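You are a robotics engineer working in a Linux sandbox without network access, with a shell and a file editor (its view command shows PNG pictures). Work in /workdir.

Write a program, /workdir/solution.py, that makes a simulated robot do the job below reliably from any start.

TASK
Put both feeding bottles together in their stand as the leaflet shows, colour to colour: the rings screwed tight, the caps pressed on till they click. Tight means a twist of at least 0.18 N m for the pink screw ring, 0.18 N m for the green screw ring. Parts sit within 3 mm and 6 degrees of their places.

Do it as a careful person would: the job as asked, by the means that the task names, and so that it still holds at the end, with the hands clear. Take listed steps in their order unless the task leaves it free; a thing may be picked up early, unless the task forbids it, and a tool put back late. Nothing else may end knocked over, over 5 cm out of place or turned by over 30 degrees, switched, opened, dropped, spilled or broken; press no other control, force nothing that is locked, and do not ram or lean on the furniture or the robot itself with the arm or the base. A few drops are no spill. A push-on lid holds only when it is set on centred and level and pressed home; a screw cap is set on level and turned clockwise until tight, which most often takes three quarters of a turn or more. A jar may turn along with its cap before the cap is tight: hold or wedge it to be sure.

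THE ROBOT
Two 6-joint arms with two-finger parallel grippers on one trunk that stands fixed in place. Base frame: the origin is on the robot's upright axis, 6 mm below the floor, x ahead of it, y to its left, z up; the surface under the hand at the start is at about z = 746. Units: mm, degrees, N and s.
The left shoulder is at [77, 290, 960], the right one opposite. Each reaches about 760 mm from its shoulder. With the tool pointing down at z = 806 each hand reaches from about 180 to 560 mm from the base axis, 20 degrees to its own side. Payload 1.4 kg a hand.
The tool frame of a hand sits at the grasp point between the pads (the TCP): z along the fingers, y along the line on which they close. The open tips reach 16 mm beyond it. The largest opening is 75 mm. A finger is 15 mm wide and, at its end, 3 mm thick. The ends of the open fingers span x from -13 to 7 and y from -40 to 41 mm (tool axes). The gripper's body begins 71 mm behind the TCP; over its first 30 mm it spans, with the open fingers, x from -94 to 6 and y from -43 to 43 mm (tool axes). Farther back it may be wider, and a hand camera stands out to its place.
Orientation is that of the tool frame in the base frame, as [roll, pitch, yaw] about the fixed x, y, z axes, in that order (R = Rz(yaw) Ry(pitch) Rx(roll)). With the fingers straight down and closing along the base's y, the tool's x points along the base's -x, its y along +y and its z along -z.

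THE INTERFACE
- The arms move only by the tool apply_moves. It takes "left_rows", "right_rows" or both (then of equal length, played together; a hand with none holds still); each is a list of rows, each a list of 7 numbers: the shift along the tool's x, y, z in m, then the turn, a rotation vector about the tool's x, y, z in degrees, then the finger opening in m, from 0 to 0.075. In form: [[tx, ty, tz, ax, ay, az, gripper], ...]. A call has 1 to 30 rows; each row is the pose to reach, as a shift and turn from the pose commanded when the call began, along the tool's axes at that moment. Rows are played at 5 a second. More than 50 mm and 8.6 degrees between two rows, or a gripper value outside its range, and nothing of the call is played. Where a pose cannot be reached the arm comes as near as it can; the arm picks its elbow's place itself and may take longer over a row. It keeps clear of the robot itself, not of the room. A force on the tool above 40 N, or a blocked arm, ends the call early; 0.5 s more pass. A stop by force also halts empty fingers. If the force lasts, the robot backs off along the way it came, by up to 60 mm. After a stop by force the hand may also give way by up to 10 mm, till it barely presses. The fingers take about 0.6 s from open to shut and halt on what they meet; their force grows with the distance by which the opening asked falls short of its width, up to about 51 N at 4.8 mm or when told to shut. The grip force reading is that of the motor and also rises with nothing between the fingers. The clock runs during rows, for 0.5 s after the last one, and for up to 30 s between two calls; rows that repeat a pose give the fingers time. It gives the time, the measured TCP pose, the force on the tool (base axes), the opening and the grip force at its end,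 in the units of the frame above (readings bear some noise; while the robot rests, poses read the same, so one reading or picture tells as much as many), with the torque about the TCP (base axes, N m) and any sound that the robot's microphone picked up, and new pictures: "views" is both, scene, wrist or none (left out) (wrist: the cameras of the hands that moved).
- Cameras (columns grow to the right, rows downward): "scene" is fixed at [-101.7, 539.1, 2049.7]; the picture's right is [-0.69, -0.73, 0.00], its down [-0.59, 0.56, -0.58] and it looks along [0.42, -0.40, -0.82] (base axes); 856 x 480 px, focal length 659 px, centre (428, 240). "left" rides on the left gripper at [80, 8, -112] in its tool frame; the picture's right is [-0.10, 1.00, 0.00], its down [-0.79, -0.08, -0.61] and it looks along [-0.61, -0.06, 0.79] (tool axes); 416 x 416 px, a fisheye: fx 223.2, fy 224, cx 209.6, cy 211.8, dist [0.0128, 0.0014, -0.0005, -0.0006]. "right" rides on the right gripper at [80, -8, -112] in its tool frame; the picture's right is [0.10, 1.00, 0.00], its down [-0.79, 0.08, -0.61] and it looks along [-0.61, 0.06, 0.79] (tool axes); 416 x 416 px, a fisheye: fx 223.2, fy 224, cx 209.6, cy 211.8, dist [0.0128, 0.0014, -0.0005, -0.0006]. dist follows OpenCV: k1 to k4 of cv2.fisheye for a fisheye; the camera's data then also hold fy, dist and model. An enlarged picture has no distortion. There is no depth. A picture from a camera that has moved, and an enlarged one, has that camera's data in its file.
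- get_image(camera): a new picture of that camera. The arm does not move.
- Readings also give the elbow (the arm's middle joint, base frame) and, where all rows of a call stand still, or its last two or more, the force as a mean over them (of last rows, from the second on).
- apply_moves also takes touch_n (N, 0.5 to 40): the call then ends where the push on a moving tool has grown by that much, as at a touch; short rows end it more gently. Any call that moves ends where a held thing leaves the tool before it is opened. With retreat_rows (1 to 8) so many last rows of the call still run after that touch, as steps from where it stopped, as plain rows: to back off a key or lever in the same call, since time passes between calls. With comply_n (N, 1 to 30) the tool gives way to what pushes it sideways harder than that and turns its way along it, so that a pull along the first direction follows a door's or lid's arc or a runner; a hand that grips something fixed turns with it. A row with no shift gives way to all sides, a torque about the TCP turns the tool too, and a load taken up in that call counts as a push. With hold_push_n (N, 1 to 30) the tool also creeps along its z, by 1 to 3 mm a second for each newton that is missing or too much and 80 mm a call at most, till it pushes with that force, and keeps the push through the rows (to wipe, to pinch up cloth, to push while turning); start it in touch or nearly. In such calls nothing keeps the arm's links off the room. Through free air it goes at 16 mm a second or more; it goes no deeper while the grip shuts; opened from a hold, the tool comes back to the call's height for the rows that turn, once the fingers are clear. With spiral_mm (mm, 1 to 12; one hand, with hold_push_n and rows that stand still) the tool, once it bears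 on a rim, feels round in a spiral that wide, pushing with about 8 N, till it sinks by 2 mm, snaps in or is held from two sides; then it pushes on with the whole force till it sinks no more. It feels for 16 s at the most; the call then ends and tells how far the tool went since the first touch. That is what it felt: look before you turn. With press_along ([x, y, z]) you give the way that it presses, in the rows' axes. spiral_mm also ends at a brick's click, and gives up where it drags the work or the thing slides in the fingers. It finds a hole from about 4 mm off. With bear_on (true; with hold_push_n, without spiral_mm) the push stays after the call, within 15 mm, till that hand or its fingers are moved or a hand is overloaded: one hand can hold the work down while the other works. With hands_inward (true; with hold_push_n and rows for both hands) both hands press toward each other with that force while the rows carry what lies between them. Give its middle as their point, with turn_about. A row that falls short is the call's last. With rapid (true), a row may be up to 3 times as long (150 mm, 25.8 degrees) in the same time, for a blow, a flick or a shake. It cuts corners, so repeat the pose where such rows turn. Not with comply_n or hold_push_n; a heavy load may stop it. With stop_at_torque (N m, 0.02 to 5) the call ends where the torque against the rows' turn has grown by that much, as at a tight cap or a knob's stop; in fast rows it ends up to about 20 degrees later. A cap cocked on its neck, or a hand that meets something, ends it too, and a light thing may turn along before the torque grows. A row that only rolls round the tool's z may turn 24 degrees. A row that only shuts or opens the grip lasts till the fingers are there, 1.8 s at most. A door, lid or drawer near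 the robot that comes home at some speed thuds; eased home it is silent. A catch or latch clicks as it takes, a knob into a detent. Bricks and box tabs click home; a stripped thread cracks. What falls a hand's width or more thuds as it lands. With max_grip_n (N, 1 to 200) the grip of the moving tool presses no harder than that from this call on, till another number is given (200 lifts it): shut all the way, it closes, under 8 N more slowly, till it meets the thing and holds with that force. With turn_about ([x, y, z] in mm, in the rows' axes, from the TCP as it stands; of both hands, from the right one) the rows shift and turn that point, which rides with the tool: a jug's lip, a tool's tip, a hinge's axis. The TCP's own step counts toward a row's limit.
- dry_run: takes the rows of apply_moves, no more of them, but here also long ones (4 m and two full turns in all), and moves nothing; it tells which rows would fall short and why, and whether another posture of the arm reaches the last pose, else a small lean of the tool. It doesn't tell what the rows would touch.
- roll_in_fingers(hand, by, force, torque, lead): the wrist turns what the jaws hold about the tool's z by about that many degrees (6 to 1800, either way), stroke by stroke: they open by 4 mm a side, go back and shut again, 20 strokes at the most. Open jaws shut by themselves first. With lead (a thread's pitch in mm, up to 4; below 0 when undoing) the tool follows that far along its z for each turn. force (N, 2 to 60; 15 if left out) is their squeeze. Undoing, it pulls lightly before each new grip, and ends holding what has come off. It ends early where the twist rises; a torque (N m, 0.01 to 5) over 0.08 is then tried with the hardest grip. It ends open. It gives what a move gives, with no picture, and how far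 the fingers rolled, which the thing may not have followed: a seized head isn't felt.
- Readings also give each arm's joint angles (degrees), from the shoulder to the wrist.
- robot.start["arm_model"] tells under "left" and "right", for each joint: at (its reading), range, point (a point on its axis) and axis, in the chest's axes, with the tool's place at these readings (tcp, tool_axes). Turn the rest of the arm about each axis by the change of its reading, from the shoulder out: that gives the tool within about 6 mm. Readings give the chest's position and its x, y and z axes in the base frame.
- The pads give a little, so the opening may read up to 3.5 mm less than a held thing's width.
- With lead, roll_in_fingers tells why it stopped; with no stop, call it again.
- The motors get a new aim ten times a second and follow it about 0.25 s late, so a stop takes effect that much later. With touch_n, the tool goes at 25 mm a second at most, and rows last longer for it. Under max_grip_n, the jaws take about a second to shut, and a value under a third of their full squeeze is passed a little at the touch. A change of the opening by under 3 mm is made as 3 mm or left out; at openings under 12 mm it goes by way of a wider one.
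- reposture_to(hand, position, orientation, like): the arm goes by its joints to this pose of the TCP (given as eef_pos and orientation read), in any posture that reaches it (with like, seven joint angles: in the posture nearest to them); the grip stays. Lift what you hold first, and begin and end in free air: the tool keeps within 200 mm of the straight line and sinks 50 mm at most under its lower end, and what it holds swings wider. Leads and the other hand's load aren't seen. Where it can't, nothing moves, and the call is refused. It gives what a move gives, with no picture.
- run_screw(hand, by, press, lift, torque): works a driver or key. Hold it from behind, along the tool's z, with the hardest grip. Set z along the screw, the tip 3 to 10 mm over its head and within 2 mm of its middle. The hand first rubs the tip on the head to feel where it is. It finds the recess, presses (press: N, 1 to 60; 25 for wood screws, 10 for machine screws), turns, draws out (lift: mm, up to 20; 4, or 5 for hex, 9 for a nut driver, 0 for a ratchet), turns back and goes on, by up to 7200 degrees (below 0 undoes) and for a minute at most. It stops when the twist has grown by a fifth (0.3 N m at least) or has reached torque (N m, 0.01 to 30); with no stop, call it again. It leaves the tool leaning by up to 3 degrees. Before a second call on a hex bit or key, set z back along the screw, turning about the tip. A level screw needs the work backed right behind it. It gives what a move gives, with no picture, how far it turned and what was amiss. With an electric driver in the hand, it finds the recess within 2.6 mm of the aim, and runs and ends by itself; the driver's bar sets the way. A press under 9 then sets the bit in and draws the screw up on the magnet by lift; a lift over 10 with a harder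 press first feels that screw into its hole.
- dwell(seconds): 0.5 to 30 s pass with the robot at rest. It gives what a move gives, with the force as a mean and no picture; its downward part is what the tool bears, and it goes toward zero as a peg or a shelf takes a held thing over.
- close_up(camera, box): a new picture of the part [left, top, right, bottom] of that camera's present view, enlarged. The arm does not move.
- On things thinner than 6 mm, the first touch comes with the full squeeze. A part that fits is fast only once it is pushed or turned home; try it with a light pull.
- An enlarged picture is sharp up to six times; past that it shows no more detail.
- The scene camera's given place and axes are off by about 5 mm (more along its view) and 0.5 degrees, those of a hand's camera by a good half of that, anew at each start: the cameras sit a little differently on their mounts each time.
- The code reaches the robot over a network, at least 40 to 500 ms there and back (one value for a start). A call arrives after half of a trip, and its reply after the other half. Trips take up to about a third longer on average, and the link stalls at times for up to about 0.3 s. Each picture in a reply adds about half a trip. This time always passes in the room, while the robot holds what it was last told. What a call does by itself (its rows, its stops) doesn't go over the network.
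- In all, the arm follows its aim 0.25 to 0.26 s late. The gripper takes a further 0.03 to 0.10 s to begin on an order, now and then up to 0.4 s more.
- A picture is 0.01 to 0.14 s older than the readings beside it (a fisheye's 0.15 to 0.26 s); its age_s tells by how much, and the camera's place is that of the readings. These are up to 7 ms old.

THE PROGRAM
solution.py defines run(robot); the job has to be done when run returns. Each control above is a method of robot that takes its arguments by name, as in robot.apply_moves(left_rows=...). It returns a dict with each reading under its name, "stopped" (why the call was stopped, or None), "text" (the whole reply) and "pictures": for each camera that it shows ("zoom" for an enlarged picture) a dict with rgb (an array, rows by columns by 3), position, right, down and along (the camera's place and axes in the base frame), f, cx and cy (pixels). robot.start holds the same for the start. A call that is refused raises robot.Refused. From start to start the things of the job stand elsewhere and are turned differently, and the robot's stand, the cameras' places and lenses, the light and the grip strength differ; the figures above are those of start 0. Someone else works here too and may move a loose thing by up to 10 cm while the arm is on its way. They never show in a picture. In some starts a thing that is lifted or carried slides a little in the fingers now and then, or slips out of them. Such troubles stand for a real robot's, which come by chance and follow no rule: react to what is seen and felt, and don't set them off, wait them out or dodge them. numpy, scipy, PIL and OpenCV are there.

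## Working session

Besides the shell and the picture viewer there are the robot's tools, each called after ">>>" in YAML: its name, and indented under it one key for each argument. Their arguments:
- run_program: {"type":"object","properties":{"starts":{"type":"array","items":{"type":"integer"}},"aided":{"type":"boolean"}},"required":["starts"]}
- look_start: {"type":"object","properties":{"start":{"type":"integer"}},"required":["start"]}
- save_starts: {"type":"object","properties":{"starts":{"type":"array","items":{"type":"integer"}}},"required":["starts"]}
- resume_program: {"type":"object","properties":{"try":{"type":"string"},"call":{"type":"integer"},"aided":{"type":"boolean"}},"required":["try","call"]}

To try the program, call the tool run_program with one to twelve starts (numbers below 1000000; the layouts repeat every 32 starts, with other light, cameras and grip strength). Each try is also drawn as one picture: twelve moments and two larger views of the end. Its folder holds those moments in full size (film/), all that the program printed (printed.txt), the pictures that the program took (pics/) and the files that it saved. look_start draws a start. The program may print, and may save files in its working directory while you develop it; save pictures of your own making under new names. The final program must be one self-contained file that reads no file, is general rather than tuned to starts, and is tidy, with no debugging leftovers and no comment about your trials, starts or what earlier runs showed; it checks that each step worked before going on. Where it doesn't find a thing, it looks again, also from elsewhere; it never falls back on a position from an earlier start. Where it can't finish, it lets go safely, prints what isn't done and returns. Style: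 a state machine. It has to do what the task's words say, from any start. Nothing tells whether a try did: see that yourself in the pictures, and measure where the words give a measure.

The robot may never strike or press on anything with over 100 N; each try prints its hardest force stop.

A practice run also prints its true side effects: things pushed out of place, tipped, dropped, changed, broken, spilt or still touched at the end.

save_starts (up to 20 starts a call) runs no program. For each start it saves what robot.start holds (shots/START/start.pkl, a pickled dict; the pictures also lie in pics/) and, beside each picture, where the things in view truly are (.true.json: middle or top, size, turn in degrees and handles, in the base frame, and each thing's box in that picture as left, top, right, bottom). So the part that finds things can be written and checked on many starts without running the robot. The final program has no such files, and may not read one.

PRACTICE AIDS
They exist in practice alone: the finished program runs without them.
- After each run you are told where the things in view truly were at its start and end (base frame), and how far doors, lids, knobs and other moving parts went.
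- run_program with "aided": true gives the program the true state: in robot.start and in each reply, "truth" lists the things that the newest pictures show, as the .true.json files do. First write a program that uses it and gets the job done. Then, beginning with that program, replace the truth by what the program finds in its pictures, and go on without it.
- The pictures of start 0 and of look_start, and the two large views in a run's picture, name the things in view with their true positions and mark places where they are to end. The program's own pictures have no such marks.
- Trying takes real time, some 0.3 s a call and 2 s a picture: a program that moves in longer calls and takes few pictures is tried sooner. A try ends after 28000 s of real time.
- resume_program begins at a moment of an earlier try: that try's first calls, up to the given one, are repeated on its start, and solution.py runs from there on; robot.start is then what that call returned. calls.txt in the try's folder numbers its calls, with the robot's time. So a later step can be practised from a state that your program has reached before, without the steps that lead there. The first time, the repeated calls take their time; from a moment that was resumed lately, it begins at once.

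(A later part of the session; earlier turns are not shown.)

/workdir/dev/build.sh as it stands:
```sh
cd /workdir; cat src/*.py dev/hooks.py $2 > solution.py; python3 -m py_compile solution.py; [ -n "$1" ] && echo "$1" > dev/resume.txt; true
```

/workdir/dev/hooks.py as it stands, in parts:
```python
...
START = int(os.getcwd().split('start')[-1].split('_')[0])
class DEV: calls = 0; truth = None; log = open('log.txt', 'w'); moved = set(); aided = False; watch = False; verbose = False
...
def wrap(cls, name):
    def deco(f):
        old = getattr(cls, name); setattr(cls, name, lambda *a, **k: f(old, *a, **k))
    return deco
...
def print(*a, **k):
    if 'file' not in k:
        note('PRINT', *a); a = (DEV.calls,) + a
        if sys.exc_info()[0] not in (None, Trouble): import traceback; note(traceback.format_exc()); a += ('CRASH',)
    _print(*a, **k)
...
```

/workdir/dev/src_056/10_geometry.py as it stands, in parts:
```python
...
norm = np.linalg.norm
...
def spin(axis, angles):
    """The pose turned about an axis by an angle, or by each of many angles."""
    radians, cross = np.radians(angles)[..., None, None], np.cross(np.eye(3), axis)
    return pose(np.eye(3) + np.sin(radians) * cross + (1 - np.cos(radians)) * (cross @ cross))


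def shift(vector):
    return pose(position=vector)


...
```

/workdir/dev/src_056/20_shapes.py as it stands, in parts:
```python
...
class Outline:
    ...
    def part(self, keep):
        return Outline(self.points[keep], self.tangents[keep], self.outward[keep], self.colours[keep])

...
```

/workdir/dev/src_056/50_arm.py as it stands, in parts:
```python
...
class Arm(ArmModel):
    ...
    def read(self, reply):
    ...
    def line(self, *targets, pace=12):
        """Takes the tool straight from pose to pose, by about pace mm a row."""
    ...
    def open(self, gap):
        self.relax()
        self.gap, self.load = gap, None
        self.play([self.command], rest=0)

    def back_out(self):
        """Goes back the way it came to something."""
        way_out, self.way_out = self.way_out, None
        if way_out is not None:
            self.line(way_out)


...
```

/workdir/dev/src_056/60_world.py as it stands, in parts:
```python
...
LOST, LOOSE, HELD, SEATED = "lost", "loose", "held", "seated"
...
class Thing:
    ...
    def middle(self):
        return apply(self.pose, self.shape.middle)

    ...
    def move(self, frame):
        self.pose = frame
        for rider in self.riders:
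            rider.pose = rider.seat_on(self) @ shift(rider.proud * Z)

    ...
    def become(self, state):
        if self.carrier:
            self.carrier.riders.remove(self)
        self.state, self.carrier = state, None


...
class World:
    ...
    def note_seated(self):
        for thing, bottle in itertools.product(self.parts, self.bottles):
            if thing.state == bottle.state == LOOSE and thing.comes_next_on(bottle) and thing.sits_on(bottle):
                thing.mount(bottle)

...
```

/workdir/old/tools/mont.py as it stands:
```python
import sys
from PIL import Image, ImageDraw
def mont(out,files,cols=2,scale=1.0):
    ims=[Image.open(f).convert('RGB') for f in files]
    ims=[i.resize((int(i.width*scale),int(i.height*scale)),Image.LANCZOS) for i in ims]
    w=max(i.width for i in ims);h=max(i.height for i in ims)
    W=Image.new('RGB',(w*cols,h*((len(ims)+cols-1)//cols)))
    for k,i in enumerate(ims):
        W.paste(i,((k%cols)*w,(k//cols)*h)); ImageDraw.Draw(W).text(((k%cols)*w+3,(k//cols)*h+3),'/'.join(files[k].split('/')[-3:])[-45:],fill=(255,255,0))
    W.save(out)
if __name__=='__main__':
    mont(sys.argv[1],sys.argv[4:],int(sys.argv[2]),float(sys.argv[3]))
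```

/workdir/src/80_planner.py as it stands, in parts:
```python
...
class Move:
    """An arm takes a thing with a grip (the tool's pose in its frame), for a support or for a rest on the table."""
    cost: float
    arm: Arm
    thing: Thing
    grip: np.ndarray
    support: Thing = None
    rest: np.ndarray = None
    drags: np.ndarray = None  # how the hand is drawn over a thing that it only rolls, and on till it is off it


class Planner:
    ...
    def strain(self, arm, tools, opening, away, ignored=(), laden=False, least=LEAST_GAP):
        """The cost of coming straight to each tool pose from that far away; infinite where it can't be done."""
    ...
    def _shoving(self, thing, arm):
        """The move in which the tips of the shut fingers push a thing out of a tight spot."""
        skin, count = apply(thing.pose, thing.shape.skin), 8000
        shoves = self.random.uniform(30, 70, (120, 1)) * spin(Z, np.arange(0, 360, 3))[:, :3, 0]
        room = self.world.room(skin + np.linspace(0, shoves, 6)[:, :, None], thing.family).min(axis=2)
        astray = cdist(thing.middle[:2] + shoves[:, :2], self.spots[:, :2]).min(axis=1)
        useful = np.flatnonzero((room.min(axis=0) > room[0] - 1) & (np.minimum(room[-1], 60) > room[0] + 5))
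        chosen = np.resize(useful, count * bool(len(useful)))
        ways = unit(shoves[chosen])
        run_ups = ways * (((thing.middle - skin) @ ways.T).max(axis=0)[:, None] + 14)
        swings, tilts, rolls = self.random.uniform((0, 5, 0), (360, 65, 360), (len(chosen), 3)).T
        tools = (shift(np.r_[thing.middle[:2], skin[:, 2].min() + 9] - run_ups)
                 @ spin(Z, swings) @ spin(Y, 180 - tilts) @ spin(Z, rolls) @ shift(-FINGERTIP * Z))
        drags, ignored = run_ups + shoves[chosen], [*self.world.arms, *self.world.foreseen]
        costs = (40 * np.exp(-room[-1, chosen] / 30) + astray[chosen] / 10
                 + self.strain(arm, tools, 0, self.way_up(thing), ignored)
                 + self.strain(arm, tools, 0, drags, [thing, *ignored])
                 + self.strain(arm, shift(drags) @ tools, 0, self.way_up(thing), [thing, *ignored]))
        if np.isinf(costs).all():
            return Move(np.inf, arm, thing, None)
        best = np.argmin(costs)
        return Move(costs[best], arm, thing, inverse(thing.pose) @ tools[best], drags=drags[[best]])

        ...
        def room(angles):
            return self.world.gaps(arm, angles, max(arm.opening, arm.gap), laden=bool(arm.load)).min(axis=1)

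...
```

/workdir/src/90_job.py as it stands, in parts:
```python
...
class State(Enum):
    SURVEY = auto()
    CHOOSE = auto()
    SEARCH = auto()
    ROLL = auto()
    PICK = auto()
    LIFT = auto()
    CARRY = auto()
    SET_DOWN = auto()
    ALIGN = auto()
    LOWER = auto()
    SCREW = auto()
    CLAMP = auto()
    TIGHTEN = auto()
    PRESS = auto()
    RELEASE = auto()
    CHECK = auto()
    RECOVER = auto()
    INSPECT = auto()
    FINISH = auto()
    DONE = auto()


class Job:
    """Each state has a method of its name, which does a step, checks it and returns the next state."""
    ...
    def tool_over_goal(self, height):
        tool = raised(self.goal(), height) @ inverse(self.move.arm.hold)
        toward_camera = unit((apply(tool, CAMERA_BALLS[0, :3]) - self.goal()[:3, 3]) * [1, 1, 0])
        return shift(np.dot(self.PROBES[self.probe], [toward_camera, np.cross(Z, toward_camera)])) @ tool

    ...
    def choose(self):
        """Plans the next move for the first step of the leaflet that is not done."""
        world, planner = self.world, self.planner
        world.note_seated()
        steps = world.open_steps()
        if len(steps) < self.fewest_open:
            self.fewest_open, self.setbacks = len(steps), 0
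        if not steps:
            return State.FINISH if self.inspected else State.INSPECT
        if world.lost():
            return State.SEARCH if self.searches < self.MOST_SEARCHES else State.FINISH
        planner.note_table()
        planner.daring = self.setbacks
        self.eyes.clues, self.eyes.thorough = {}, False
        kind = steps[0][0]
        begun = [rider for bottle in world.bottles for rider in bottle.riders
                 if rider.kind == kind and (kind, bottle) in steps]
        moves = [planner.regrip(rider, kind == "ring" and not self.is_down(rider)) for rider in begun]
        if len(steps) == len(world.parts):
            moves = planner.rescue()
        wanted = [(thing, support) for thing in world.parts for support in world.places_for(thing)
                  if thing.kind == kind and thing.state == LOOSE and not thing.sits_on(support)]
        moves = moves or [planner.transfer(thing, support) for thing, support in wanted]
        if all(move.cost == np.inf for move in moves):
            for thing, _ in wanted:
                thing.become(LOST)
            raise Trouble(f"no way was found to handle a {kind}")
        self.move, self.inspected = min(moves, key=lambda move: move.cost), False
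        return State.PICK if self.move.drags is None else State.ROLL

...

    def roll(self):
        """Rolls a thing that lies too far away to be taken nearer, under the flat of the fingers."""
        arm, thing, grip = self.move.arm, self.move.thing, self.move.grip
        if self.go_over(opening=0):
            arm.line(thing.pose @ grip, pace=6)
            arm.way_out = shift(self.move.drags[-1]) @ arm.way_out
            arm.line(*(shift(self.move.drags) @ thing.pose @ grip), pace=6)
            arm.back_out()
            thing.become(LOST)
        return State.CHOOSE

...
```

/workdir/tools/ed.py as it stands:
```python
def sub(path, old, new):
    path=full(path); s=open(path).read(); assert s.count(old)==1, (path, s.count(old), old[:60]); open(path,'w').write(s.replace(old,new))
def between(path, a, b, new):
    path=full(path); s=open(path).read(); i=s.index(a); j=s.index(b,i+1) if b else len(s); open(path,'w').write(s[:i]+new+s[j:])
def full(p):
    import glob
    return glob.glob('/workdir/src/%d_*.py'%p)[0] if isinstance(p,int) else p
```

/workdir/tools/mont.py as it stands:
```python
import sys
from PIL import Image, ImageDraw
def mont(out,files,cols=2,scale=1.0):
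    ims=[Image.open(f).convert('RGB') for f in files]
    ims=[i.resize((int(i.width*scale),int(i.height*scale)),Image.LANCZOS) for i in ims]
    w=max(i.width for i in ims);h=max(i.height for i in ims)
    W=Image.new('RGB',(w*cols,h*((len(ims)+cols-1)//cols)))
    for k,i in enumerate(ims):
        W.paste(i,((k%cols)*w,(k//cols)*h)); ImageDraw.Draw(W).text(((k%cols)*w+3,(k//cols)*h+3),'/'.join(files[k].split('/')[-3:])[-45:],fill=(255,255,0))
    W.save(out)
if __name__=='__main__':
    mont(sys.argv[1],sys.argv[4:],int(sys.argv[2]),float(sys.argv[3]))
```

```bash
cd /workdir && cat > tools/teat3.py <<'E'
import sys,re,glob,numpy as np
np.set_printoptions(suppress=True,precision=1,linewidth=200)
num=lambda s:[float(x) for x in re.findall(r'-?\d+\.?\d*|nan',s)]
R=[]
for d in sorted(sum((glob.glob(f'/workdir/runs/{r}_*/log.txt') for r in sys.argv[1:]),[])):
    L=open(d).read().split('\n')
    for i,l in enumerate(L):
        if ' TEAT ' in l:
            o='rel' if 'RELEASE' in l else 'again' if 'ALIGN' in l else 'tip'
            if o=='rel':
                k=i
                while 'CHOOSE' not in L[k] and 'RECOVER' not in L[k]:k+=1
                if 'RECOVER' in L[k]:o='BAD'
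            v=np.array(num(l)); R.append((o,v))
            if o in('tip','BAD') or (o=='rel' and v[18]>6) or (o=='again' and v[18]<7): print(d.split('/')[-2][9:],o,re.sub(r'\s+',' ',l.replace('TEAT','').split(' State')[0].split(' the ')[0]))
for o in('rel','again','tip','BAD'):
    V=np.array([v for p,v in R if p==o])
    if len(V): print(o,len(V),'probe',np.bincount(V[:,1].astype(int)),'true start',np.nanmean(V[:,5:8],0),np.nanstd(V[:,5:8],0),'true end z',np.histogram(V[:,18],np.arange(-.5,11))[0])
E
python3 tools/teat3.py 057
```

```text
1021 BAD 187 False 0 from [ 1. -0. 12.5] [ 2.2 0.3 13. ] 2 felt [ 0.7 -0. 2.2] seen [0.3 0.6 1.7] 2 true [2.2 0.3 3. ] 6 25.5
1021 tip 562 False 0 from [ 0. -0.2 13.9] [-1.4 -0.2 14. ] 2 felt [ 0.9 -0. 1.9] seen [3.8 0.6 3.7] 13 true [-2.8 -0.5 3. ] 9 25.8
1021 tip 591 False 1 from [ 1.4 0.3 13.6] [-3.5 -0.6 14. ] 0 felt [-1.5 0.1 5.3] seen [-2.2 -0.5 5.1] 19 true [-9.9 0.2 4. ] 19 26.0
1021 tip 882 False 1 from [ 2.1 0.2 12.7] [ 2.8 0.5 13. ] 2 felt [2.3 0.6 4.4] seen [2.8 0.3 6.9] 15 true [5.6 1. 5. ] 13 25.8
1042 tip 500 False 0 from [ 0.5 0.1 14.9] [ 0.5 -0.9 15. ] 1 felt [1.5 0. 2.6] seen [ 6.1 -0.2 4.1] 10 true [0. 0. 2.] 5 26.0
1042 again 514 False 0 from [ 0.6 0. 12.7] [-1. 1.7 11. ] 6 felt [-1.7 0.4 7.3] seen [-1.7 0.4 7.3] 0 true [-6.7 -0.3 6. ] 10 26.0
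1049 tip 556 False 1 from [ 2.7 0.2 12.7] [ 0.9 -0.3 13. ] 4 felt [2.2 0.1 2.6] seen [5.8 0.7 3.8] 10 true [-0.9 0.3 1. ] 5 25.8
1049 tip 572 False 0 from [ 0.6 0.1 14.3] [-2.2 -0.3 14. ] 6 felt [-2.9 -0.3 5.7] seen [ 0.2 -0.2 6.6] 22 true [-9.8 -0.6 5. ] 20 25.8
1049 tip 632 False 0 from [ 0.6 -0.1 13.2] [ 0.9 -0.3 13. ] 1 felt [0.4 0.1 5.1] seen [ 0.7 -0.4 7.7] 11 true [ 3.2 -0. 6. ] 9 25.8
1049 rel 893 False 0 from [ 0.3 -0. 13.1] [ 0. 0. 14.] 2 felt [-0.5 -0.2 5.6] seen [-0. -0.3 5.5] 4 true [-0.3 -0.9 7. ] 2 25.8
1049 again 943 False 0 from [ 0.1 -0.4 13.5] [-0.9 0.3 14. ] 0 felt [ 1.5 -0.2 4.5] seen [3.2 0.3 5.9] 5 true [ 0.9 -0.3 6. ] 1 26.4
400 tip 500 False 0 from [-0.4 -0. 13. ] [-0.8 -0.6 13. ] 1 felt [ 0.9 -0.1 2.9] seen [5.5 0.3 6.7] 19 true [-4.2 0.6 4. ] 15 25.9
400 tip 699 True 0 from [-0.8 0.3 13.7] [-2.9 1.3 13. ] 3 felt [-2.2 -0.2 5.3] seen [1.9 0. 7.3] 21 true [-9.3 1.8 4. ] 18 26.2
401 again 383 False 0 from [ 1.1 -0.6 12.2] [-0.8 -0.6 12. ] 0 felt [1. 0.1 5.5] seen [2. 0.4 6. ] 4 true [-1.4 0.2 6. ] 0 25.5
401 tip 453 True 0 from [ 0.8 -0.1 13.9] [ 5.6 0.3 15. ] 29 felt [-0.1 -0.3 3.6] seen [11.4 -0.3 8. ] 16 true [14.8 1.5 7. ] 22 21.3
rel 92 probe [57 29  4  0  1  1] true start [-0.1  0.1 13.1] [1.5 0.7 1. ] true end z [ 4  6 20 28 18 13  2  1  0  0  0]
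again 50 probe [39  6  2  2  1] true start [-1.3  0.2 13.1] [1.6 1.1 1.2] true end z [ 0  0  0  0  0  0  3 11 33  3  0]
tip 10 probe [7 3] true start [-0.  -0.1 13.7] [2.6 0.6 0.8] true end z [0 1 1 1 3 2 1 1 0 0 0]
BAD 1 probe [1] true start [ 2.2  0.3 13. ] [0. 0. 0.] true end z [0 0 0 1 0 0 0 0 0 0 0]
```

```bash
cd /workdir && cat >> tools/teat3.py <<'E'
O=np.array([o for o,v in R]);V=np.array([v[:21] for o,v in R])
for o in('rel','again','tip'): print(o,'x',np.histogram(V[O==o,5],np.arange(-4.5,4.6))[0],'|y|',np.histogram(abs(V[O==o,6]),[0,.5,1,1.5,2,5])[0],'opening',np.histogram(V[O==o,20],np.arange(18,28))[0])
print('true - believed at start',np.nanmedian(V[:,5:8]-V[:,2:5],0),np.nanstd(V[:,5:8]-V[:,2:5],0))
E
python3 tools/teat3.py 057 | tail -4; n=$(grep -n "^500 TEAT" runs/057_start400/log.txt | cut -d: -f1); sed -n "$((n-24)),$((n+24))p" runs/057_start400/log.txt | cut -c1-150; cat tools/sh.sh
```

```text
rel x [ 0  5  7 27 22 20  7  3  1] |y| [42 36  9  4  1] opening [ 0  0  0  0  0  0  0 54 38]
again x [ 0  5 11 18  7  5  0  0  1] |y| [14 19  6  8  3] opening [ 0  0  9 16  1  0  0 19  5]
tip x [0 2 1 2 0 3 0 1 0] |y| [5 4 1 0 0] opening [0 0 0 1 0 0 0 6 3]
true - believed at start [-1.2  0.1  0.1] [1.5 0.8 0.7]
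474 CHOOSE
474 PICK left amber teat to pink bottle cost 1 alpha 20 h 16 [ 19.  41.  13. -72.   4.  10.] 
476    settle [ 0.6  1.   1.6  0.1 -0.3 -0.3] -> [ 0.6  1.   1.6  0.1 -0.3 -0.3] 0
477    saw l amber teat 0.99 1.00 s1 [471.2 439.  760.1] err [-2.8  0.   0.1] tilt 0/0
478    line [ 0.2  0.1  0.5 -0.1  0.1 -0.2] F [0.4 1.8 3.2] 57.5
479    saw l amber teat 0.99 1.00 s1 [471.3 438.8 760.1] err [-2.7 -0.2  0.1] tilt 0/0
480    settle [ 0.   0.4  2.5 -0.1  0.1 -0.2] -> [-0.6 -0.2  0.2 -0.3  0.4 -0.1] 1
481    shut 20.5
481 LIFT
482    line [ 0.4  0.8 -1.8 -0.   0.   0.1] F [-0.9  1.4 -5.1] 21.3
482 CARRY
484    saw l grey leaflet 0.94 0.55 s0 [783.4  -8.8 872.2] err [ 0.4  0.2 -0.8] tilt 0/0
485    in hand True amber teat 0.93 0.65 1 [ 0.2 -0.1  0.5  0.2  1.6 -0.1] err [-0.6  0.6 -0. ] tilt 1/1
486    settle [ 4.4 -0.8  1.7  0.4  0.4  0.8] -> [ 2.4 -1.3  2.1  0.6  0.6  0.6] 1
486 ALIGN
487    line [ 0.2 -0.2  0.1  0.3  0.1  0.1] F [ 9.5 -5.   1.9] 21.3
488    saw l pink bottle 0.80 1.00 s5 [440.1  65.9 811.3] err [-0.9 -0.1  0.3] tilt 0/0
488    in hand True amber teat 0.91 0.66 1 [-0.3  0.2  0.4 -0.2  2.2  0. ] err [-1.   0.9  0.4] tilt 3/1
493    settle [-0.4 -0.6  6.3  1.7  2.1  0.1] -> [ 1.7 -1.4  0.2  1.8  2.2  0.2] 5
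493 LOWER
496    settle [ 1.7 -1.4 10.2  1.8  2.2  0.2] -> [ 5.6 -3.4  2.5  1.4  1.8  0.5] 3
499    settle [ 5.6 -3.4  2.5  1.4  1.8  0.5] -> [ 0.7 -0.5  0.1  1.5  2.1  0.4] 3
500    saw l pink bottle 0.81 1.00 s1 [440.   65.9 811.3] err [-1.  -0.1  0.3] tilt 0/0
500    in hand True amber teat 0.97 0.73 7 [-1.2 -0.3 -3.  -0.6 16.8  0. ] err [-2.2  2.3  1.9] tilt 19/15
500 TEAT False 0 from [-0.4 -0.  13. ] [-0.8 -0.6 13. ] 1 felt [ 0.9 -0.1  2.9] seen [5.5 0.3 6.7] 19 true [-4.2  0.6  4. ] 15 25.9 the amber teat has
500 PRINT lower: the amber teat has tipped in the fingers
500 RECOVER
502    line [ 0.4 -0.4  0.   0.   0.   0.3] F [-1.3  0.3 -5.3] 25.9
502 CARRY
504    saw l grey leaflet 0.95 0.74 s0 [783.4  -8.8 872.3] err [ 0.4  0.2 -0.7] tilt 0/0
505    in hand True amber teat 0.94 0.75 3 [ 0.2  0.2  0.3  0.2  0.5 -0.2] err [-1.7  2.9  0.2] tilt 1/4
505    settle [ 2.  -1.2  0.9  0.5  0.5  0.2] -> [ 2.  -1.2  0.9  0.5  0.5  0.2] 0
505 ALIGN
506    line [ 2.3  0.1  3.3 -0.2 -0.2  0.1] F [-0.9 -0.6  3.8] 25.9
507    saw l pink bottle 0.86 1.00 s1 [439.6  66.4 811.3] err [-1.4  0.4  0.3] tilt 0/0
507    in hand True amber teat 0.94 0.76 3 [ 0.  -0.1  0.1  0.1 -0.4 -0.1] err [-1.6  3.2 -0.5] tilt 1/5
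511    settle [ 2.1 -0.  10.1 -0.6 -0.2  0.1] -> [ 0.4  0.3  0.2  0.3  0.8 -0.6] 4
511 LOWER
514    settle [ 0.4  0.3 10.2  0.3  0.8 -0.6] -> [-0.1 -0.8 -0.1  1.   1.4 -1.4] 3
515    settle [-0.1 -0.8 -0.1  1.   1.4 -1.4] -> [ 0.3 -0.8  0.1  0.9  1.3 -1.4] 1
516    saw l pink bottle 0.90 1.00 s4 [439.6  66.3 811.4] err [-1.4  1.3  0.4] tilt 0/1
516    in hand True amber teat 0.95 0.74 3 [ 0.1  0.2 -0.1 -0.2  0.4  0.2] err [-1.5  3.6 -0.2] tilt 2/3
516 TEAT False 0 from [ 1.  -0.2 13.1] [-2.2 -0.2 13. ] 4 felt [0.3 0.4 2.9] seen [0.9 0.2 2.5] 2 true [-0.9  0.4  3. ] 3 25.9 State.RELEASE
516 RELEASE
518    line [ 1.4 -0.1 -1.9  0.   0.   0.1] F [-0.6 -0.4 -5.7] 57.8
518 CHECK
519    saw l pink bottle 0.82 1.00 s0 [439.2  66.6 811.4] err [-1.8  0.6  0.4] tilt 0/0
519    saw l amber teat 0.99 1.00 s0 [439.4  66.6 900.5] err [-1.6  1.6  0.5] tilt 1/0
519    find_at True amber teat ['0.99 1.00', '0.99 1.00'] [ 0.2 -0.2  0.1 -0.5  0.3  0.1]
cd /workdir/runs/$1/v; k=$2; shift; shift; f=""; for n in "$@"; do g=$(printf %04d.jpg $n); [ -f $g ] && f="$f $g" || echo "no $n"; done; python3 /workdir/tools/mont.py /workdir/view/a.png ${COLS:-3} $k $f
```

```bash
cd /workdir && grep -A8 "^187 TEAT" runs/057_start1021/log.txt | grep "saw\|find_at" | cut -c1-140; python3 - <<'E'
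import sys; sys.path.insert(0,'tools')
from ed import *
sub(80,'''        astray = cdist(thing.middle[:2] + shoves[:, :2], self.spots[:, :2]).min(axis=1)
''','''        ends = (thing.middle + shoves) * [1, 1, 0]
        astray = cdist(ends, self.spots).min(axis=1) + np.maximum(ends[:, 0] - 450, 0)
''')
sub(80,'''# how the hand is drawn over a thing that it only rolls, and on till it is off it''','''# how the shut hand is drawn on from its grip, where it only rolls or shoves the thing''')
sub(90,'    ROLL = auto()','    DRAG = auto()')
sub(90,'else State.ROLL','else State.DRAG')
sub(90,'''    def roll(self):
        """Rolls a thing that lies too far away to be taken nearer, under the flat of the fingers."""''','''    def drag(self):
        """Rolls or shoves a thing with the shut fingers, as it cannot be taken where it is."""''')
E
cat > dev/x_fall.py <<'E'
Job.MOST_SETBACKS = 6
DEV.rng = np.random.default_rng(START); DEV.left = {'teat': 2, 'ring': 1}
@wrap(Job, 'align')
def _(old, self):
    arm = self.move.arm; L = arm.load
    if not DEV.left.get(L.kind): return old(self)
    DEV.left[L.kind] -= 1; self.setbacks = 0
    for _ in range(60):
        d = spin(Z, DEV.rng.uniform(0, 360))[:3, 0] * (DEV.rng.uniform(14, 30) if L.kind == 'teat' and DEV.left['teat'] else 68)
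        T = shift(d) @ self.tool_over_goal(20 if L.kind == 'teat' else 70)
        if self.planner.strain(arm, T[None], 60, 40 * Z, L.family, laden=True)[0] < 12 and (norm(d) < 50 or self.world.room(np.array([[*(L.middle + d)[:2], 770]]))[0] > 15): break
    arm.line(T); arm.open(L.part.opening); L.become(LOST); arm.back_out()
    print('DROP', L, d); return State.CHOOSE
@wrap(Job, 'choose')
def _(old, self):
    self.world.note_seated()
    if DEV.calls > 800 or any(t.kind == 'ring' and t.state == SEATED for t in self.world.parts): return State.DONE
    r = old(self); m = self.move
    if r == State.DRAG: print('DRAG', m.arm.name, m.thing, m.thing.middle, m.drags[0], len(m.drags), round(m.cost))
    return r
E
bash dev/build.sh '' dev/x_fall.py
```

```text
190    saw l pink bottle 0.81 1.00 s1 [453.9  73.1 803.5] err [-0.1 -1.9  0.5] tilt 0/0
190    saw l amber teat 0.97 1.00 s0 [451.9  75.  896.1] err [-2.1  0.   4.1] tilt 1/0
190    find_at True amber teat ['0.97 1.00', '0.98 1.00'] [-1.9  1.9  3.6 -0.6 -0.6  0. ]
```

>>> run_program:
  starts: [1049,402,403,404,405,406,407,408]
  aided: true

```text
start 1049: the program ran to its end; ended at 643 s after 296 calls; force stops 0; side effects: none; picture: runs/058_start1049/film.png
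truly, at the start (base frame, mm): beech bottle stand middle [471.0, -109.0, 760.0], turned -157.0 degrees; pink feeding bottle middle [628.0, -297.0, 805.0], turned -99.0 degrees; blue vent tube middle [700.0, 116.0, 755.0], turned -41.0 degrees; amber teat middle [410.0, -453.0, 762.0], turned 52.0 degrees; green feeding bottle middle [388.0, 39.0, 805.0], turned 7.0 degrees; blue vent tube middle [505.0, 203.0, 755.0], turned -86.0 degrees; amber teat middle [535.0, 109.0, 762.0], turned 37.0 degrees; pink screw ring middle [709.0, 325.0, 754.0], turned -3.0 degrees; pink teat cap middle [665.0, -103.0, 767.0], turned 136.0 degrees; green screw ring middle [597.0, -435.0, 754.0], turned 98.0 degrees; green teat cap middle [491.0, -303.0, 767.0], turned 46.0 degrees
truly, at the end (base frame, mm): beech bottle stand middle [471.0, -109.0, 760.0], turned -157.0 degrees; pink feeding bottle middle [519.0, -87.0, 813.0], turned -37.0 degrees; blue vent tube middle [519.0, -87.0, 834.0], turned 139.0 degrees; amber teat middle [426.0, -78.0, 788.0], turned -34.0 degrees; green feeding bottle middle [422.0, -129.0, 813.0], turned -20.0 degrees; blue vent tube middle [422.0, -130.0, 834.0], turned 25.0 degrees; amber teat middle [535.0, 109.0, 762.0], turned 37.0 degrees; pink screw ring middle [709.0, 325.0, 754.0], turned -3.0 degrees; pink teat cap middle [665.0, -103.0, 767.0], turned 136.0 degrees; green screw ring middle [597.0, -435.0, 754.0], turned 98.0 degrees; green teat cap middle [491.0, -303.0, 767.0], turned 46.0 degrees
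32 DRAG left blue tube [700.3 115.3 752.6] [-27.4  44.6   2.3] 2 36
211 DROP amber teat [-1.2 22.7  0. ]
296 Not done: the teat step of the pink bottle, the teat step of the green bottle, the ring step of the pink bottle, the ring step of the green bottle, the cap step of the pink bottle, the cap step of the green bottle

start 402: the program ran to its end; ended at 644 s after 250 calls; force stops 0; side effects: feed teat1 on the floor; picture: runs/058_start402/film.png
truly, at the start (base frame, mm): beech bottle stand middle [426.0, -56.0, 753.0], turned 44.0 degrees; pink feeding bottle middle [515.0, -336.0, 798.0], turned 34.0 degrees; blue vent tube middle [280.0, 226.0, 747.0], turned 8.0 degrees; amber teat middle [358.0, -229.0, 755.0], turned 102.0 degrees; green feeding bottle middle [448.0, 103.0, 798.0], turned -92.0 degrees; blue vent tube middle [381.0, 299.0, 747.0], turned 113.0 degrees; amber teat middle [253.0, -16.0, 755.0], turned -31.0 degrees; pink screw ring middle [417.0, 185.0, 747.0], turned 37.0 degrees; pink teat cap middle [389.0, -348.0, 760.0], turned -106.0 degrees; green screw ring middle [410.0, -429.0, 747.0], turned 147.0 degrees; green teat cap middle [541.0, -220.0, 760.0], turned 85.0 degrees; white draining block middle [506.0, 230.0, 753.0], turned -89.0 degrees; leaflet middle [690.0, 52.0, 868.0], turned -101.0 degrees
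truly, at the end (base frame, mm): beech bottle stand middle [426.0, -56.0, 753.0], turned 44.0 degrees; pink feeding bottle middle [388.0, -93.0, 806.0], turned 68.0 degrees; blue vent tube middle [389.0, -92.0, 827.0], turned 91.0 degrees; amber teat middle [358.0, -229.0, 755.0], turned 102.0 degrees; green feeding bottle middle [463.0, -19.0, 806.0], turned -76.0 degrees; blue vent tube middle [464.0, -20.0, 827.0], turned 15.0 degrees; pink screw ring middle [417.0, 185.0, 747.0], turned 37.0 degrees; pink teat cap middle [389.0, -348.0, 760.0], turned -106.0 degrees; green screw ring middle [410.0, -429.0, 747.0], turned 147.0 degrees; green teat cap middle [541.0, -220.0, 760.0], turned 85.0 degrees; white draining block middle [506.0, 230.0, 753.0], turned -89.0 degrees
171 DROP amber teat [-2.6 27.8  0. ]
250 Not done: the teat step of the pink bottle, the teat step of the green bottle, the ring step of the pink bottle, the ring step of the green bottle, the cap step of the pink bottle, the cap step of the green bottle

start 403: the program ran to its end; ended at 670 s after 350 calls; force stops 0; side effects: none; picture: runs/058_start403/film.png
truly, at the start (base frame, mm): beech bottle stand middle [548.0, -111.0, 761.0], turned 114.0 degrees; pink feeding bottle middle [629.0, 123.0, 806.0], turned -160.0 degrees; blue vent tube middle [639.0, 332.0, 756.0], turned -99.0 degrees; amber teat middle [519.0, -319.0, 763.0], turned 129.0 degrees; green feeding bottle middle [439.0, 39.0, 806.0], turned 8.0 degrees; blue vent tube middle [427.0, 196.0, 756.0], turned 177.0 degrees; amber teat middle [343.0, 148.0, 763.0], turned 96.0 degrees; pink screw ring middle [406.0, 333.0, 755.0], turned 121.0 degrees; pink teat cap middle [532.0, -426.0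, 768.0], turned 72.0 degrees; green screw ring middle [407.0, -326.0, 755.0], turned -179.0 degrees; green teat cap middle [664.0, -326.0, 768.0], turned -120.0 degrees; white draining block middle [510.0, 309.0, 761.0], turned -82.0 degrees
truly, at the end (base frame, mm): beech bottle stand middle [548.0, -111.0, 761.0], turned 113.0 degrees; pink feeding bottle middle [568.0, -159.0, 814.0], turned -146.0 degrees; blue vent tube middle [568.0, -160.0, 835.0], turned 69.0 degrees; amber teat middle [567.0, -159.0, 903.0], turned 154.0 degrees; green feeding bottle middle [527.0, -63.0, 814.0], turned -11.0 degrees; blue vent tube middle [526.0, -63.0, 835.0], turned 85.0 degrees; amber teat middle [527.0, -62.0, 903.0], turned 73.0 degrees; pink screw ring middle [406.0, 333.0, 755.0], turned 121.0 degrees; pink teat cap middle [532.0, -426.0, 768.0], turned 72.0 degrees; green screw ring middle [527.0, -63.0, 881.0], turned 71.0 degrees; green teat cap middle [664.0, -326.0, 768.0], turned -120.0 degrees; leaflet middle [811.0, 50.0, 876.0], turned -81.0 degrees; white draining block middle [510.0, 309.0, 761.0], turned -82.0 degrees
119 lift: stopped in row 8 (left hand): the held thing left the tool; the commanded pose is now the measured one
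199 DROP amber teat [12.7 26.1  0. ]
222 DROP amber teat [ 53.6 -41.9   0. ]
256 DRAG right amber teat [ 621.4 -211.2  762.5] [83.5 27.1  0. ] 1 43
319 DROP green ring [-51.1 -44.9   0. ]

start 404: the program ran to its end; ended at 844 s after 393 calls; force stops 0; side effects: feed collar pink on the floor; picture: runs/058_start404/film.png
truly, at the start (base frame, mm): beech bottle stand middle [433.0, -161.0, 758.0], turned -15.0 degrees; pink feeding bottle middle [513.0, -490.0, 803.0], turned -156.0 degrees; blue vent tube middle [523.0, 5.0, 752.0], turned 53.0 degrees; amber teat middle [631.0, -194.0, 760.0], turned 13.0 degrees; green feeding bottle middle [449.0, 222.0, 803.0], turned 125.0 degrees; blue vent tube middle [692.0, 267.0, 752.0], turned 57.0 degrees; amber teat middle [403.0, 147.0, 760.0], turned -4.0 degrees; pink screw ring middle [489.0, 93.0, 752.0], turned 43.0 degrees; pink teat cap middle [548.0, -306.0, 765.0], turned -144.0 degrees; green screw ring middle [353.0, -290.0, 752.0], turned -147.0 degrees; green teat cap middle [611.0, -107.0, 765.0], turned -75.0 degrees
truly, at the end (base frame, mm): beech bottle stand middle [432.0, -162.0, 758.0], turned -15.0 degrees; pink feeding bottle middle [381.0, -148.0, 811.0], turned -171.0 degrees; blue vent tube middle [381.0, -148.0, 832.0], turned 30.0 degrees; amber teat middle [380.0, -147.0, 900.0], turned 14.0 degrees; green feeding bottle middle [481.0, -175.0, 811.0], turned 147.0 degrees; blue vent tube middle [480.0, -176.0, 832.0], turned 168.0 degrees; amber teat middle [481.0, -176.0, 900.0], turned -53.0 degrees; pink teat cap middle [548.0, -306.0, 765.0], turned -144.0 degrees; green screw ring middle [481.0, -175.0, 877.0], turned 80.0 degrees; green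 teat cap middle [611.0, -107.0, 765.0], turned -75.0 degrees; leaflet middle [835.0, -138.0, 873.0], turned -93.0 degrees; white draining block middle [593.0, 201.0, 758.0], turned -93.0 degrees
192 DROP amber teat [-6.9 20.1  0. ]
210 DROP amber teat [-22.8  64.1   0. ]
251 DRAG left amber teat [476.9 -98.1 750. ] [75.5 12.   0. ] 1 33
288 lower: the amber teat has tipped in the fingers
322 DROP pink ring [-63.7 -23.7   0. ]

start 405: the program ran to its end; ended at 988 s after 365 calls; force stops 0; side effects: feed collar green on the floor; picture: runs/058_start405/film.png
truly, at the start (base frame, mm): beech bottle stand middle [413.0, -73.0, 768.0], turned -81.0 degrees; pink feeding bottle middle [322.0, -228.0, 813.0], turned -79.0 degrees; blue vent tube middle [549.0, 271.0, 762.0], turned 53.0 degrees; amber teat middle [223.0, -76.0, 770.0], turned -90.0 degrees; green feeding bottle middle [539.0, -147.0, 813.0], turned 23.0 degrees; blue vent tube middle [436.0, 135.0, 762.0], turned 16.0 degrees; amber teat middle [393.0, 399.0, 770.0], turned 153.0 degrees; pink screw ring middle [310.0, 136.0, 761.0], turned 134.0 degrees; pink teat cap middle [542.0, -236.0, 775.0], turned -72.0 degrees; green screw ring middle [279.0, -35.0, 761.0], turned 105.0 degrees; green teat cap middle [638.0, -292.0, 775.0], turned -84.0 degrees; white draining block middle [392.0, 243.0, 768.0], turned -75.0 degrees; leaflet middle [704.0, -1.0, 882.0], turned -79.0 degrees
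truly, at the end (base frame, mm): beech bottle stand middle [413.0, -73.0, 768.0], turned -81.0 degrees; pink feeding bottle middle [404.0, -22.0, 821.0], turned -30.0 degrees; blue vent tube middle [403.0, -23.0, 842.0], turned 36.0 degrees; amber teat middle [404.0, -23.0, 910.0], turned 89.0 degrees; green feeding bottle middle [420.0, -123.0, 821.0], turned 73.0 degrees; blue vent tube middle [421.0, -123.0, 842.0], turned -174.0 degrees; amber teat middle [421.0, -122.0, 910.0], turned -115.0 degrees; pink teat cap middle [542.0, -236.0, 775.0], turned -72.0 degrees; green screw ring middle [-148.0, -548.0, 21.0], turned 162.0 degrees; green teat cap middle [638.0, -292.0, 775.0], turned -84.0 degrees; white draining block middle [392.0, 243.0, 768.0], turned -75.0 degrees; clear dome cover middle [201.0, 834.0, 799.0], turned -75.0 degrees
truly, parts that move: white pizza box lid flap turns from 90 (shut) to 0 (open) degrees: 0 at the start, 0 to 0 on the way, 0 at the end
162 DROP amber teat [ 13.1 -11.2   0. ]
185 DROP amber teat [-22.2 -64.3   0. ]
213 DRAG right amber teat [ 540.  -111.1  760.1] [-4.8 91.8  0. ] 1 19
273 check: the amber teat does not sit in its place
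296 DROP green ring [-53.8 -41.6   0. ]
365 Not done: the ring step of the pink bottle, the ring step of the green bottle, the cap step of the pink bottle, the cap step of the green bottle

start 406: the program ran to its end; ended at 849 s after 417 calls; force stops 0; side effects: none; picture: runs/058_start406/film.png
truly, at the start (base frame, mm): beech bottle stand middle [507.0, -104.0, 762.0], turned -19.0 degrees; pink feeding bottle middle [645.0, -319.0, 807.0], turned -110.0 degrees; blue vent tube middle [456.0, 166.0, 756.0], turned -136.0 degrees; amber teat middle [747.0, -340.0, 764.0], turned -127.0 degrees; green feeding bottle middle [466.0, 287.0, 807.0], turned 29.0 degrees; blue vent tube middle [708.0, 202.0, 756.0], turned 85.0 degrees; amber teat middle [422.0, 51.0, 764.0], turned -27.0 degrees; pink screw ring middle [508.0, 59.0, 756.0], turned -145.0 degrees; pink teat cap middle [543.0, -313.0, 769.0], turned 79.0 degrees; green screw ring middle [343.0, -423.0, 756.0], turned -150.0 degrees; green teat cap middle [668.0, 11.0, 769.0], turned 119.0 degrees; white draining block middle [611.0, 241.0, 762.0], turned -96.0 degrees
truly, at the end (base frame, mm): beech bottle stand middle [507.0, -104.0, 762.0], turned -19.0 degrees; pink feeding bottle middle [459.0, -86.0, 815.0], turned -50.0 degrees; blue vent tube middle [460.0, -87.0, 836.0], turned -166.0 degrees; amber teat middle [460.0, -87.0, 904.0], turned -54.0 degrees; green feeding bottle middle [556.0, -122.0, 815.0], turned 39.0 degrees; blue vent tube middle [556.0, -122.0, 836.0], turned 94.0 degrees; amber teat middle [705.0, 24.0, 755.0], turned 46.0 degrees; pink screw ring middle [508.0, 59.0, 756.0], turned -145.0 degrees; pink teat cap middle [543.0,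 -313.0, 769.0], turned 79.0 degrees; green screw ring middle [343.0, -423.0, 756.0], turned -150.0 degrees; green teat cap middle [669.0, 11.0, 769.0], turned 118.0 degrees
152 lift: stopped in row 8 (left hand): the held thing left the tool; the commanded pose is now the measured one
203 DROP amber teat [13.7  6.8  0. ]
228 pick: the fingers shut to 29.6 mm on the amber teat
248 DROP amber teat [67.5 -8.3  0. ]
251 DRAG right amber teat [ 697.8 -259.8  754.3] [ -9.8 -93.5   0. ] 1 49
259 DRAG right amber teat [ 707.5 -294.7  754.3] [   5.3 -101.6    0. ] 1 43
267 DRAG right amber teat [ 731.2 -318.3  754.4] [ 54.4 -49.    0. ] 1 51
276 DRAG right amber teat [ 771.7 -331.6  754.3] [ -7.5 -71.1   0. ] 1 60
287 DRAG right amber teat [ 772.5 -385.5  754.3] [-20.1 -24.    1.8] 2 60
295 DRAG right amber teat [ 750.3 -401.8  754.3] [-39.4 -44.5   4.4] 2 39
304 DRAG right amber teat [ 720.2 -423.7  754.4] [-33.6 -38.3   3.2] 2 38
315 DRAG right amber teat [ 690.4 -442.8  754.4] [-37.8 -41.6   3.9] 2 39
389 choose: no way was found to handle a teat
394 choose: no way was found to handle a teat
398 choose: no way was found to handle a teat
401 choose: no way was found to handle a teat
406 choose: no way was found to handle a teat
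409 choose: no way was found to handle a teat
412 choose: no way was found to handle a teat
417 Not done: the teat step of the green bottle, the ring step of the pink bottle, the ring step of the green bottle, the cap step of the pink bottle, the cap step of the green bottle

start 407: the program ran to its end; ended at 647 s after 347 calls; force stops 0; side effects: none; picture: runs/058_start407/film.png
truly, at the start (base frame, mm): beech bottle stand middle [458.0, 186.0, 750.0], turned 7.0 degrees; pink feeding bottle middle [440.0, -68.0, 795.0], turned 163.0 degrees; blue vent tube middle [272.0, 255.0, 745.0], turned -122.0 degrees; amber teat middle [436.0, -155.0, 752.0], turned -164.0 degrees; green feeding bottle middle [569.0, 58.0, 795.0], turned 171.0 degrees; blue vent tube middle [281.0, 403.0, 744.0], turned 162.0 degrees; amber teat middle [513.0, 404.0, 752.0], turned 54.0 degrees; pink screw ring middle [312.0, 155.0, 744.0], turned -167.0 degrees; pink teat cap middle [347.0, 3.0, 757.0], turned 49.0 degrees; green screw ring middle [254.0, -10.0, 744.0], turned -93.0 degrees; green teat cap middle [425.0, 37.0, 757.0], turned -81.0 degrees; white draining block middle [377.0, 476.0, 750.0], turned -77.0 degrees; leaflet middle [716.0, 193.0, 865.0], turned -76.0 degrees
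truly, at the end (base frame, mm): beech bottle stand middle [458.0, 185.0, 750.0], turned 8.0 degrees; pink feeding bottle middle [405.0, 177.0, 803.0], turned 128.0 degrees; blue vent tube middle [405.0, 177.0, 824.0], turned 39.0 degrees; amber teat middle [510.0, 193.0, 892.0], turned 6.0 degrees; green feeding bottle middle [510.0, 193.0, 803.0], turned 108.0 degrees; blue vent tube middle [510.0, 194.0, 824.0], turned 24.0 degrees; amber teat middle [405.0, 177.0, 892.0], turned 168.0 degrees; pink screw ring middle [405.0, 177.0, 869.0], turned 88.0 degrees; pink teat cap middle [347.0, 3.0, 757.0], turned 49.0 degrees; green screw ring middle [418.0, 540.0, 744.0], turned -160.0 degrees; green teat cap middle [425.0, 37.0, 757.0], turned -81.0 degrees; leaflet middle [716.0, 193.0, 865.0], turned -76.0 degrees; white draining block middle [377.0, 476.0, 750.0], turned -76.0 degrees
182 DROP amber teat [ 9.7 15.3  0. ]
204 DROP amber teat [67.6 -7.7  0. ]
258 DRAG left amber teat [568.9 315.3 743.5] [-66.5  82.1   0. ] 1 37
315 DROP green ring [-16.3  66.    0. ]

start 408: the program ran to its end; ended at 741 s after 348 calls; force stops 0; side effects: none; picture: runs/058_start408/film.png
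truly, at the start (base frame, mm): beech bottle stand middle [461.0, -201.0, 750.0], turned -22.0 degrees; pink feeding bottle middle [430.0, -428.0, 795.0], turned 112.0 degrees; blue vent tube middle [463.0, 27.0, 744.0], turned -69.0 degrees; amber teat middle [297.0, -224.0, 752.0], turned -90.0 degrees; green feeding bottle middle [376.0, -72.0, 795.0], turned 71.0 degrees; blue vent tube middle [560.0, -33.0, 744.0], turned -37.0 degrees; amber teat middle [503.0, 304.0, 752.0], turned 131.0 degrees; pink screw ring middle [727.0, 202.0, 744.0], turned 168.0 degrees; pink teat cap middle [657.0, -482.0, 757.0], turned -36.0 degrees; green screw ring middle [521.0, -334.0, 744.0], turned 46.0 degrees; green teat cap middle [283.0, -379.0, 757.0], turned -71.0 degrees; white draining block middle [617.0, 203.0, 750.0], turned -101.0 degrees
truly, at the end (base frame, mm): beech bottle stand middle [461.0, -200.0, 750.0], turned -23.0 degrees; pink feeding bottle middle [413.0, -181.0, 803.0], turned 159.0 degrees; blue vent tube middle [413.0, -181.0, 824.0], turned -2.0 degrees; amber teat middle [508.0, -220.0, 892.0], turned -108.0 degrees; green feeding bottle middle [508.0, -220.0, 803.0], turned 20.0 degrees; blue vent tube middle [508.0, -220.0, 824.0], turned -143.0 degrees; amber teat middle [413.0, -181.0, 892.0], turned -97.0 degrees; pink screw ring middle [413.0, -181.0, 870.0], turned 131.0 degrees; pink teat cap middle [657.0, -482.0, 757.0], turned -36.0 degrees; green screw ring middle [406.0, -479.0, 744.0], turned -98.0 degrees; green teat cap middle [283.0, -379.0, 757.0], turned -71.0 degrees; leaflet middle [805.0, -202.0, 865.0], turned -102.0 degrees
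149 DROP amber teat [-14.2 -10.2   0. ]
169 DROP amber teat [16.6 66.   0. ]
228 pick: the fingers shut to 30.0 mm on the amber teat
302 DROP green ring [-22.9 -64.    0. ]
```

```bash
cd /workdir && grep -n "PICK\|FOUND\|PRINT\|SET_DOWN\|saw . amber" runs/058_start406/log.txt | sed 's/^[0-9]*://' | awk '$1>=322 && $1<=394' | cut -c1-150; echo; for s in 406:228 408:228; do grep -B7 -A1 "^$((${s#*:})) *shut" runs/058_start${s%:*}/log.txt | cut -c1-140; done
```

```text
325    FOUND amber teat 110.4
325    saw r amber teat 1.00 1.00 s1 [ 657.  -468.4  754.4] err [-2.  -0.4 -0.6] tilt 110/111
325 PICK right amber teat to pink bottle cost 12 alpha -65 h 16 [-10.  73. -40. -68. -29. -37.] 
328    saw r amber teat 0.93 1.00 s1 [ 657.8 -468.7  754.5] err [-1.2 -0.7 -0.5] tilt 110/111
330    saw r amber teat 0.93 1.00 s3 [ 658.4 -468.9  754.2] err [-0.6 -0.9 -0.8] tilt 110/111
389    saw r amber teat 0.86 0.70 s0 [458.  -86.6 904.9] err [-2.   0.4  0.9] tilt 0/0
389 PRINT choose: no way was found to handle a teat
394    FOUND amber teat 110.4
394    saw l amber teat 0.90 0.60 s0 [702.4  23.2 754.7] err [-2.6 -0.8 -0.3] tilt 110/111
394 PRINT choose: no way was found to handle a teat

210 CHOOSE
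210 PICK right amber teat to green bottle cost 14 alpha 50 h 16 [ -4.  85. -62. -72.   5.   4.] 
217    settle [ 4.2 -5.4  2.2 -0.6 -1.2 -0.6] -> [ 1.1 -1.9  2.4  0.1 -1.5 -0.2] 3
218    saw r amber teat 1.00 1.00 s2 [ 744.5 -341.8  763.4] err [-2.5 -1.8 -0.6] tilt 0/0
219    line [-0.8 -1.  -3.5  0.1  0.1 -0.1] F [-15.3   0.4   3. ] 57.4
220    saw r amber teat 1.00 1.00 s3 [ 745.4 -341.6  763.4] err [-1.6 -1.6 -0.6] tilt 0/0
227    settle [-1.3 -1.6 -0.6  0.1 -0.  -0.2] -> [-0.6  0.  -2.1 -0.1 -0.9  0.3] 7
228    shut 29.6
228 PRINT pick: the fingers shut to 29.6 mm on the amber teat
219 CHOOSE
219 PICK right amber teat to [ 460.6 -384.6  749.7] cost 24 alpha -115 h 16 [ 26.  74. -47. -21.  -1.  33.] 
223    settle [ 2.5  3.3  5.5  1.1 -0.9 -0.2] -> [-1.   0.6  1.5  0.3 -0.1  0. ] 1
224    saw r amber teat 1.00 0.91 s3 [ 482.9 -129.4  743. ] err [-1.1 -0.4  0. ] tilt 110/110
225    line [-1.  -0.6 -1.3  0.2  0.  -0.1] F [ 0.4 -1.5  4. ] 57.8
226    saw r amber teat 1.00 0.84 s2 [ 483.  -129.4  742.9] err [-1.  -0.4 -0.1] tilt 110/110
227    settle [-1.5 -0.6  0.9  0.3 -0.  -0.1] -> [ 0.3  0.5  1.2  0.5 -0.4 -0. ] 1
228    shut 30.0
228 PRINT pick: the fingers shut to 30.0 mm on the amber teat
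```

```bash
cd /workdir && grep "PICK\|FOUND\|PRINT\|saw . amber" runs/058_start406/log.txt | awk '$1>=203 && $1<=211' | cut -c1-150; grep "shut\|PICK" runs/058_start406/log.txt | awk '$1>=228 && $1<=250' | cut -c1-100;  grep "shut\|PICK" runs/058_start408/log.txt | awk '$1>=228 && $1<=250' | cut -c1-100; python3 - <<'E'
import glob,re,numpy as np
W=[]
for d in glob.glob('/workdir/runs/0[45]*/log.txt'):
    cur=''
    for l in open(d):
        if ' PICK ' in l: cur=l
        if '   shut ' in l and 'teat to' in cur: W.append(float(l.split()[-1]))
print(len(W),dict(zip(*[x.tolist() for x in np.unique(np.round(W).astype(int),return_counts=True)])))
E
```

```text
203 PRINT DROP amber teat [13.7  6.8  0. ]
210    FOUND amber teat 110.4
210    saw l amber teat 0.95 0.69 s1 [703.   23.4 754.4] err [-2.  -0.6 -0.6] tilt 110/111
210 PICK right amber teat to green bottle cost 14 alpha 50 h 16 [ -4.  85. -62. -72.   5.   4.] 
228    shut 29.6
228 PRINT pick: the fingers shut to 29.6 mm on the amber teat
230 PICK right amber teat to green bottle cost 14 alpha 50 h 16 [ -4.  85. -62. -72.   4.   4.] 
239    shut 20.0
228    shut 30.0
228 PRINT pick: the fingers shut to 30.0 mm on the amber teat
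230 PICK right amber teat to [408.7  20.1 749.7] cost 27 alpha -115 h 16 [ 26.  74. -48. -21.  -2.  
238    shut 29.2
250 PICK right amber teat to pink bottle cost 6 alpha -65 h 16 [ 53.  44.  19. -94. -34. -43.] 
299 {17: 1, 18: 1, 19: 1, 20: 40, 21: 58, 22: 85, 23: 11, 24: 13, 25: 6, 26: 72, 27: 2, 28: 1, 29: 2, 30: 2, 31: 1, 32: 1, 35: 2}
```

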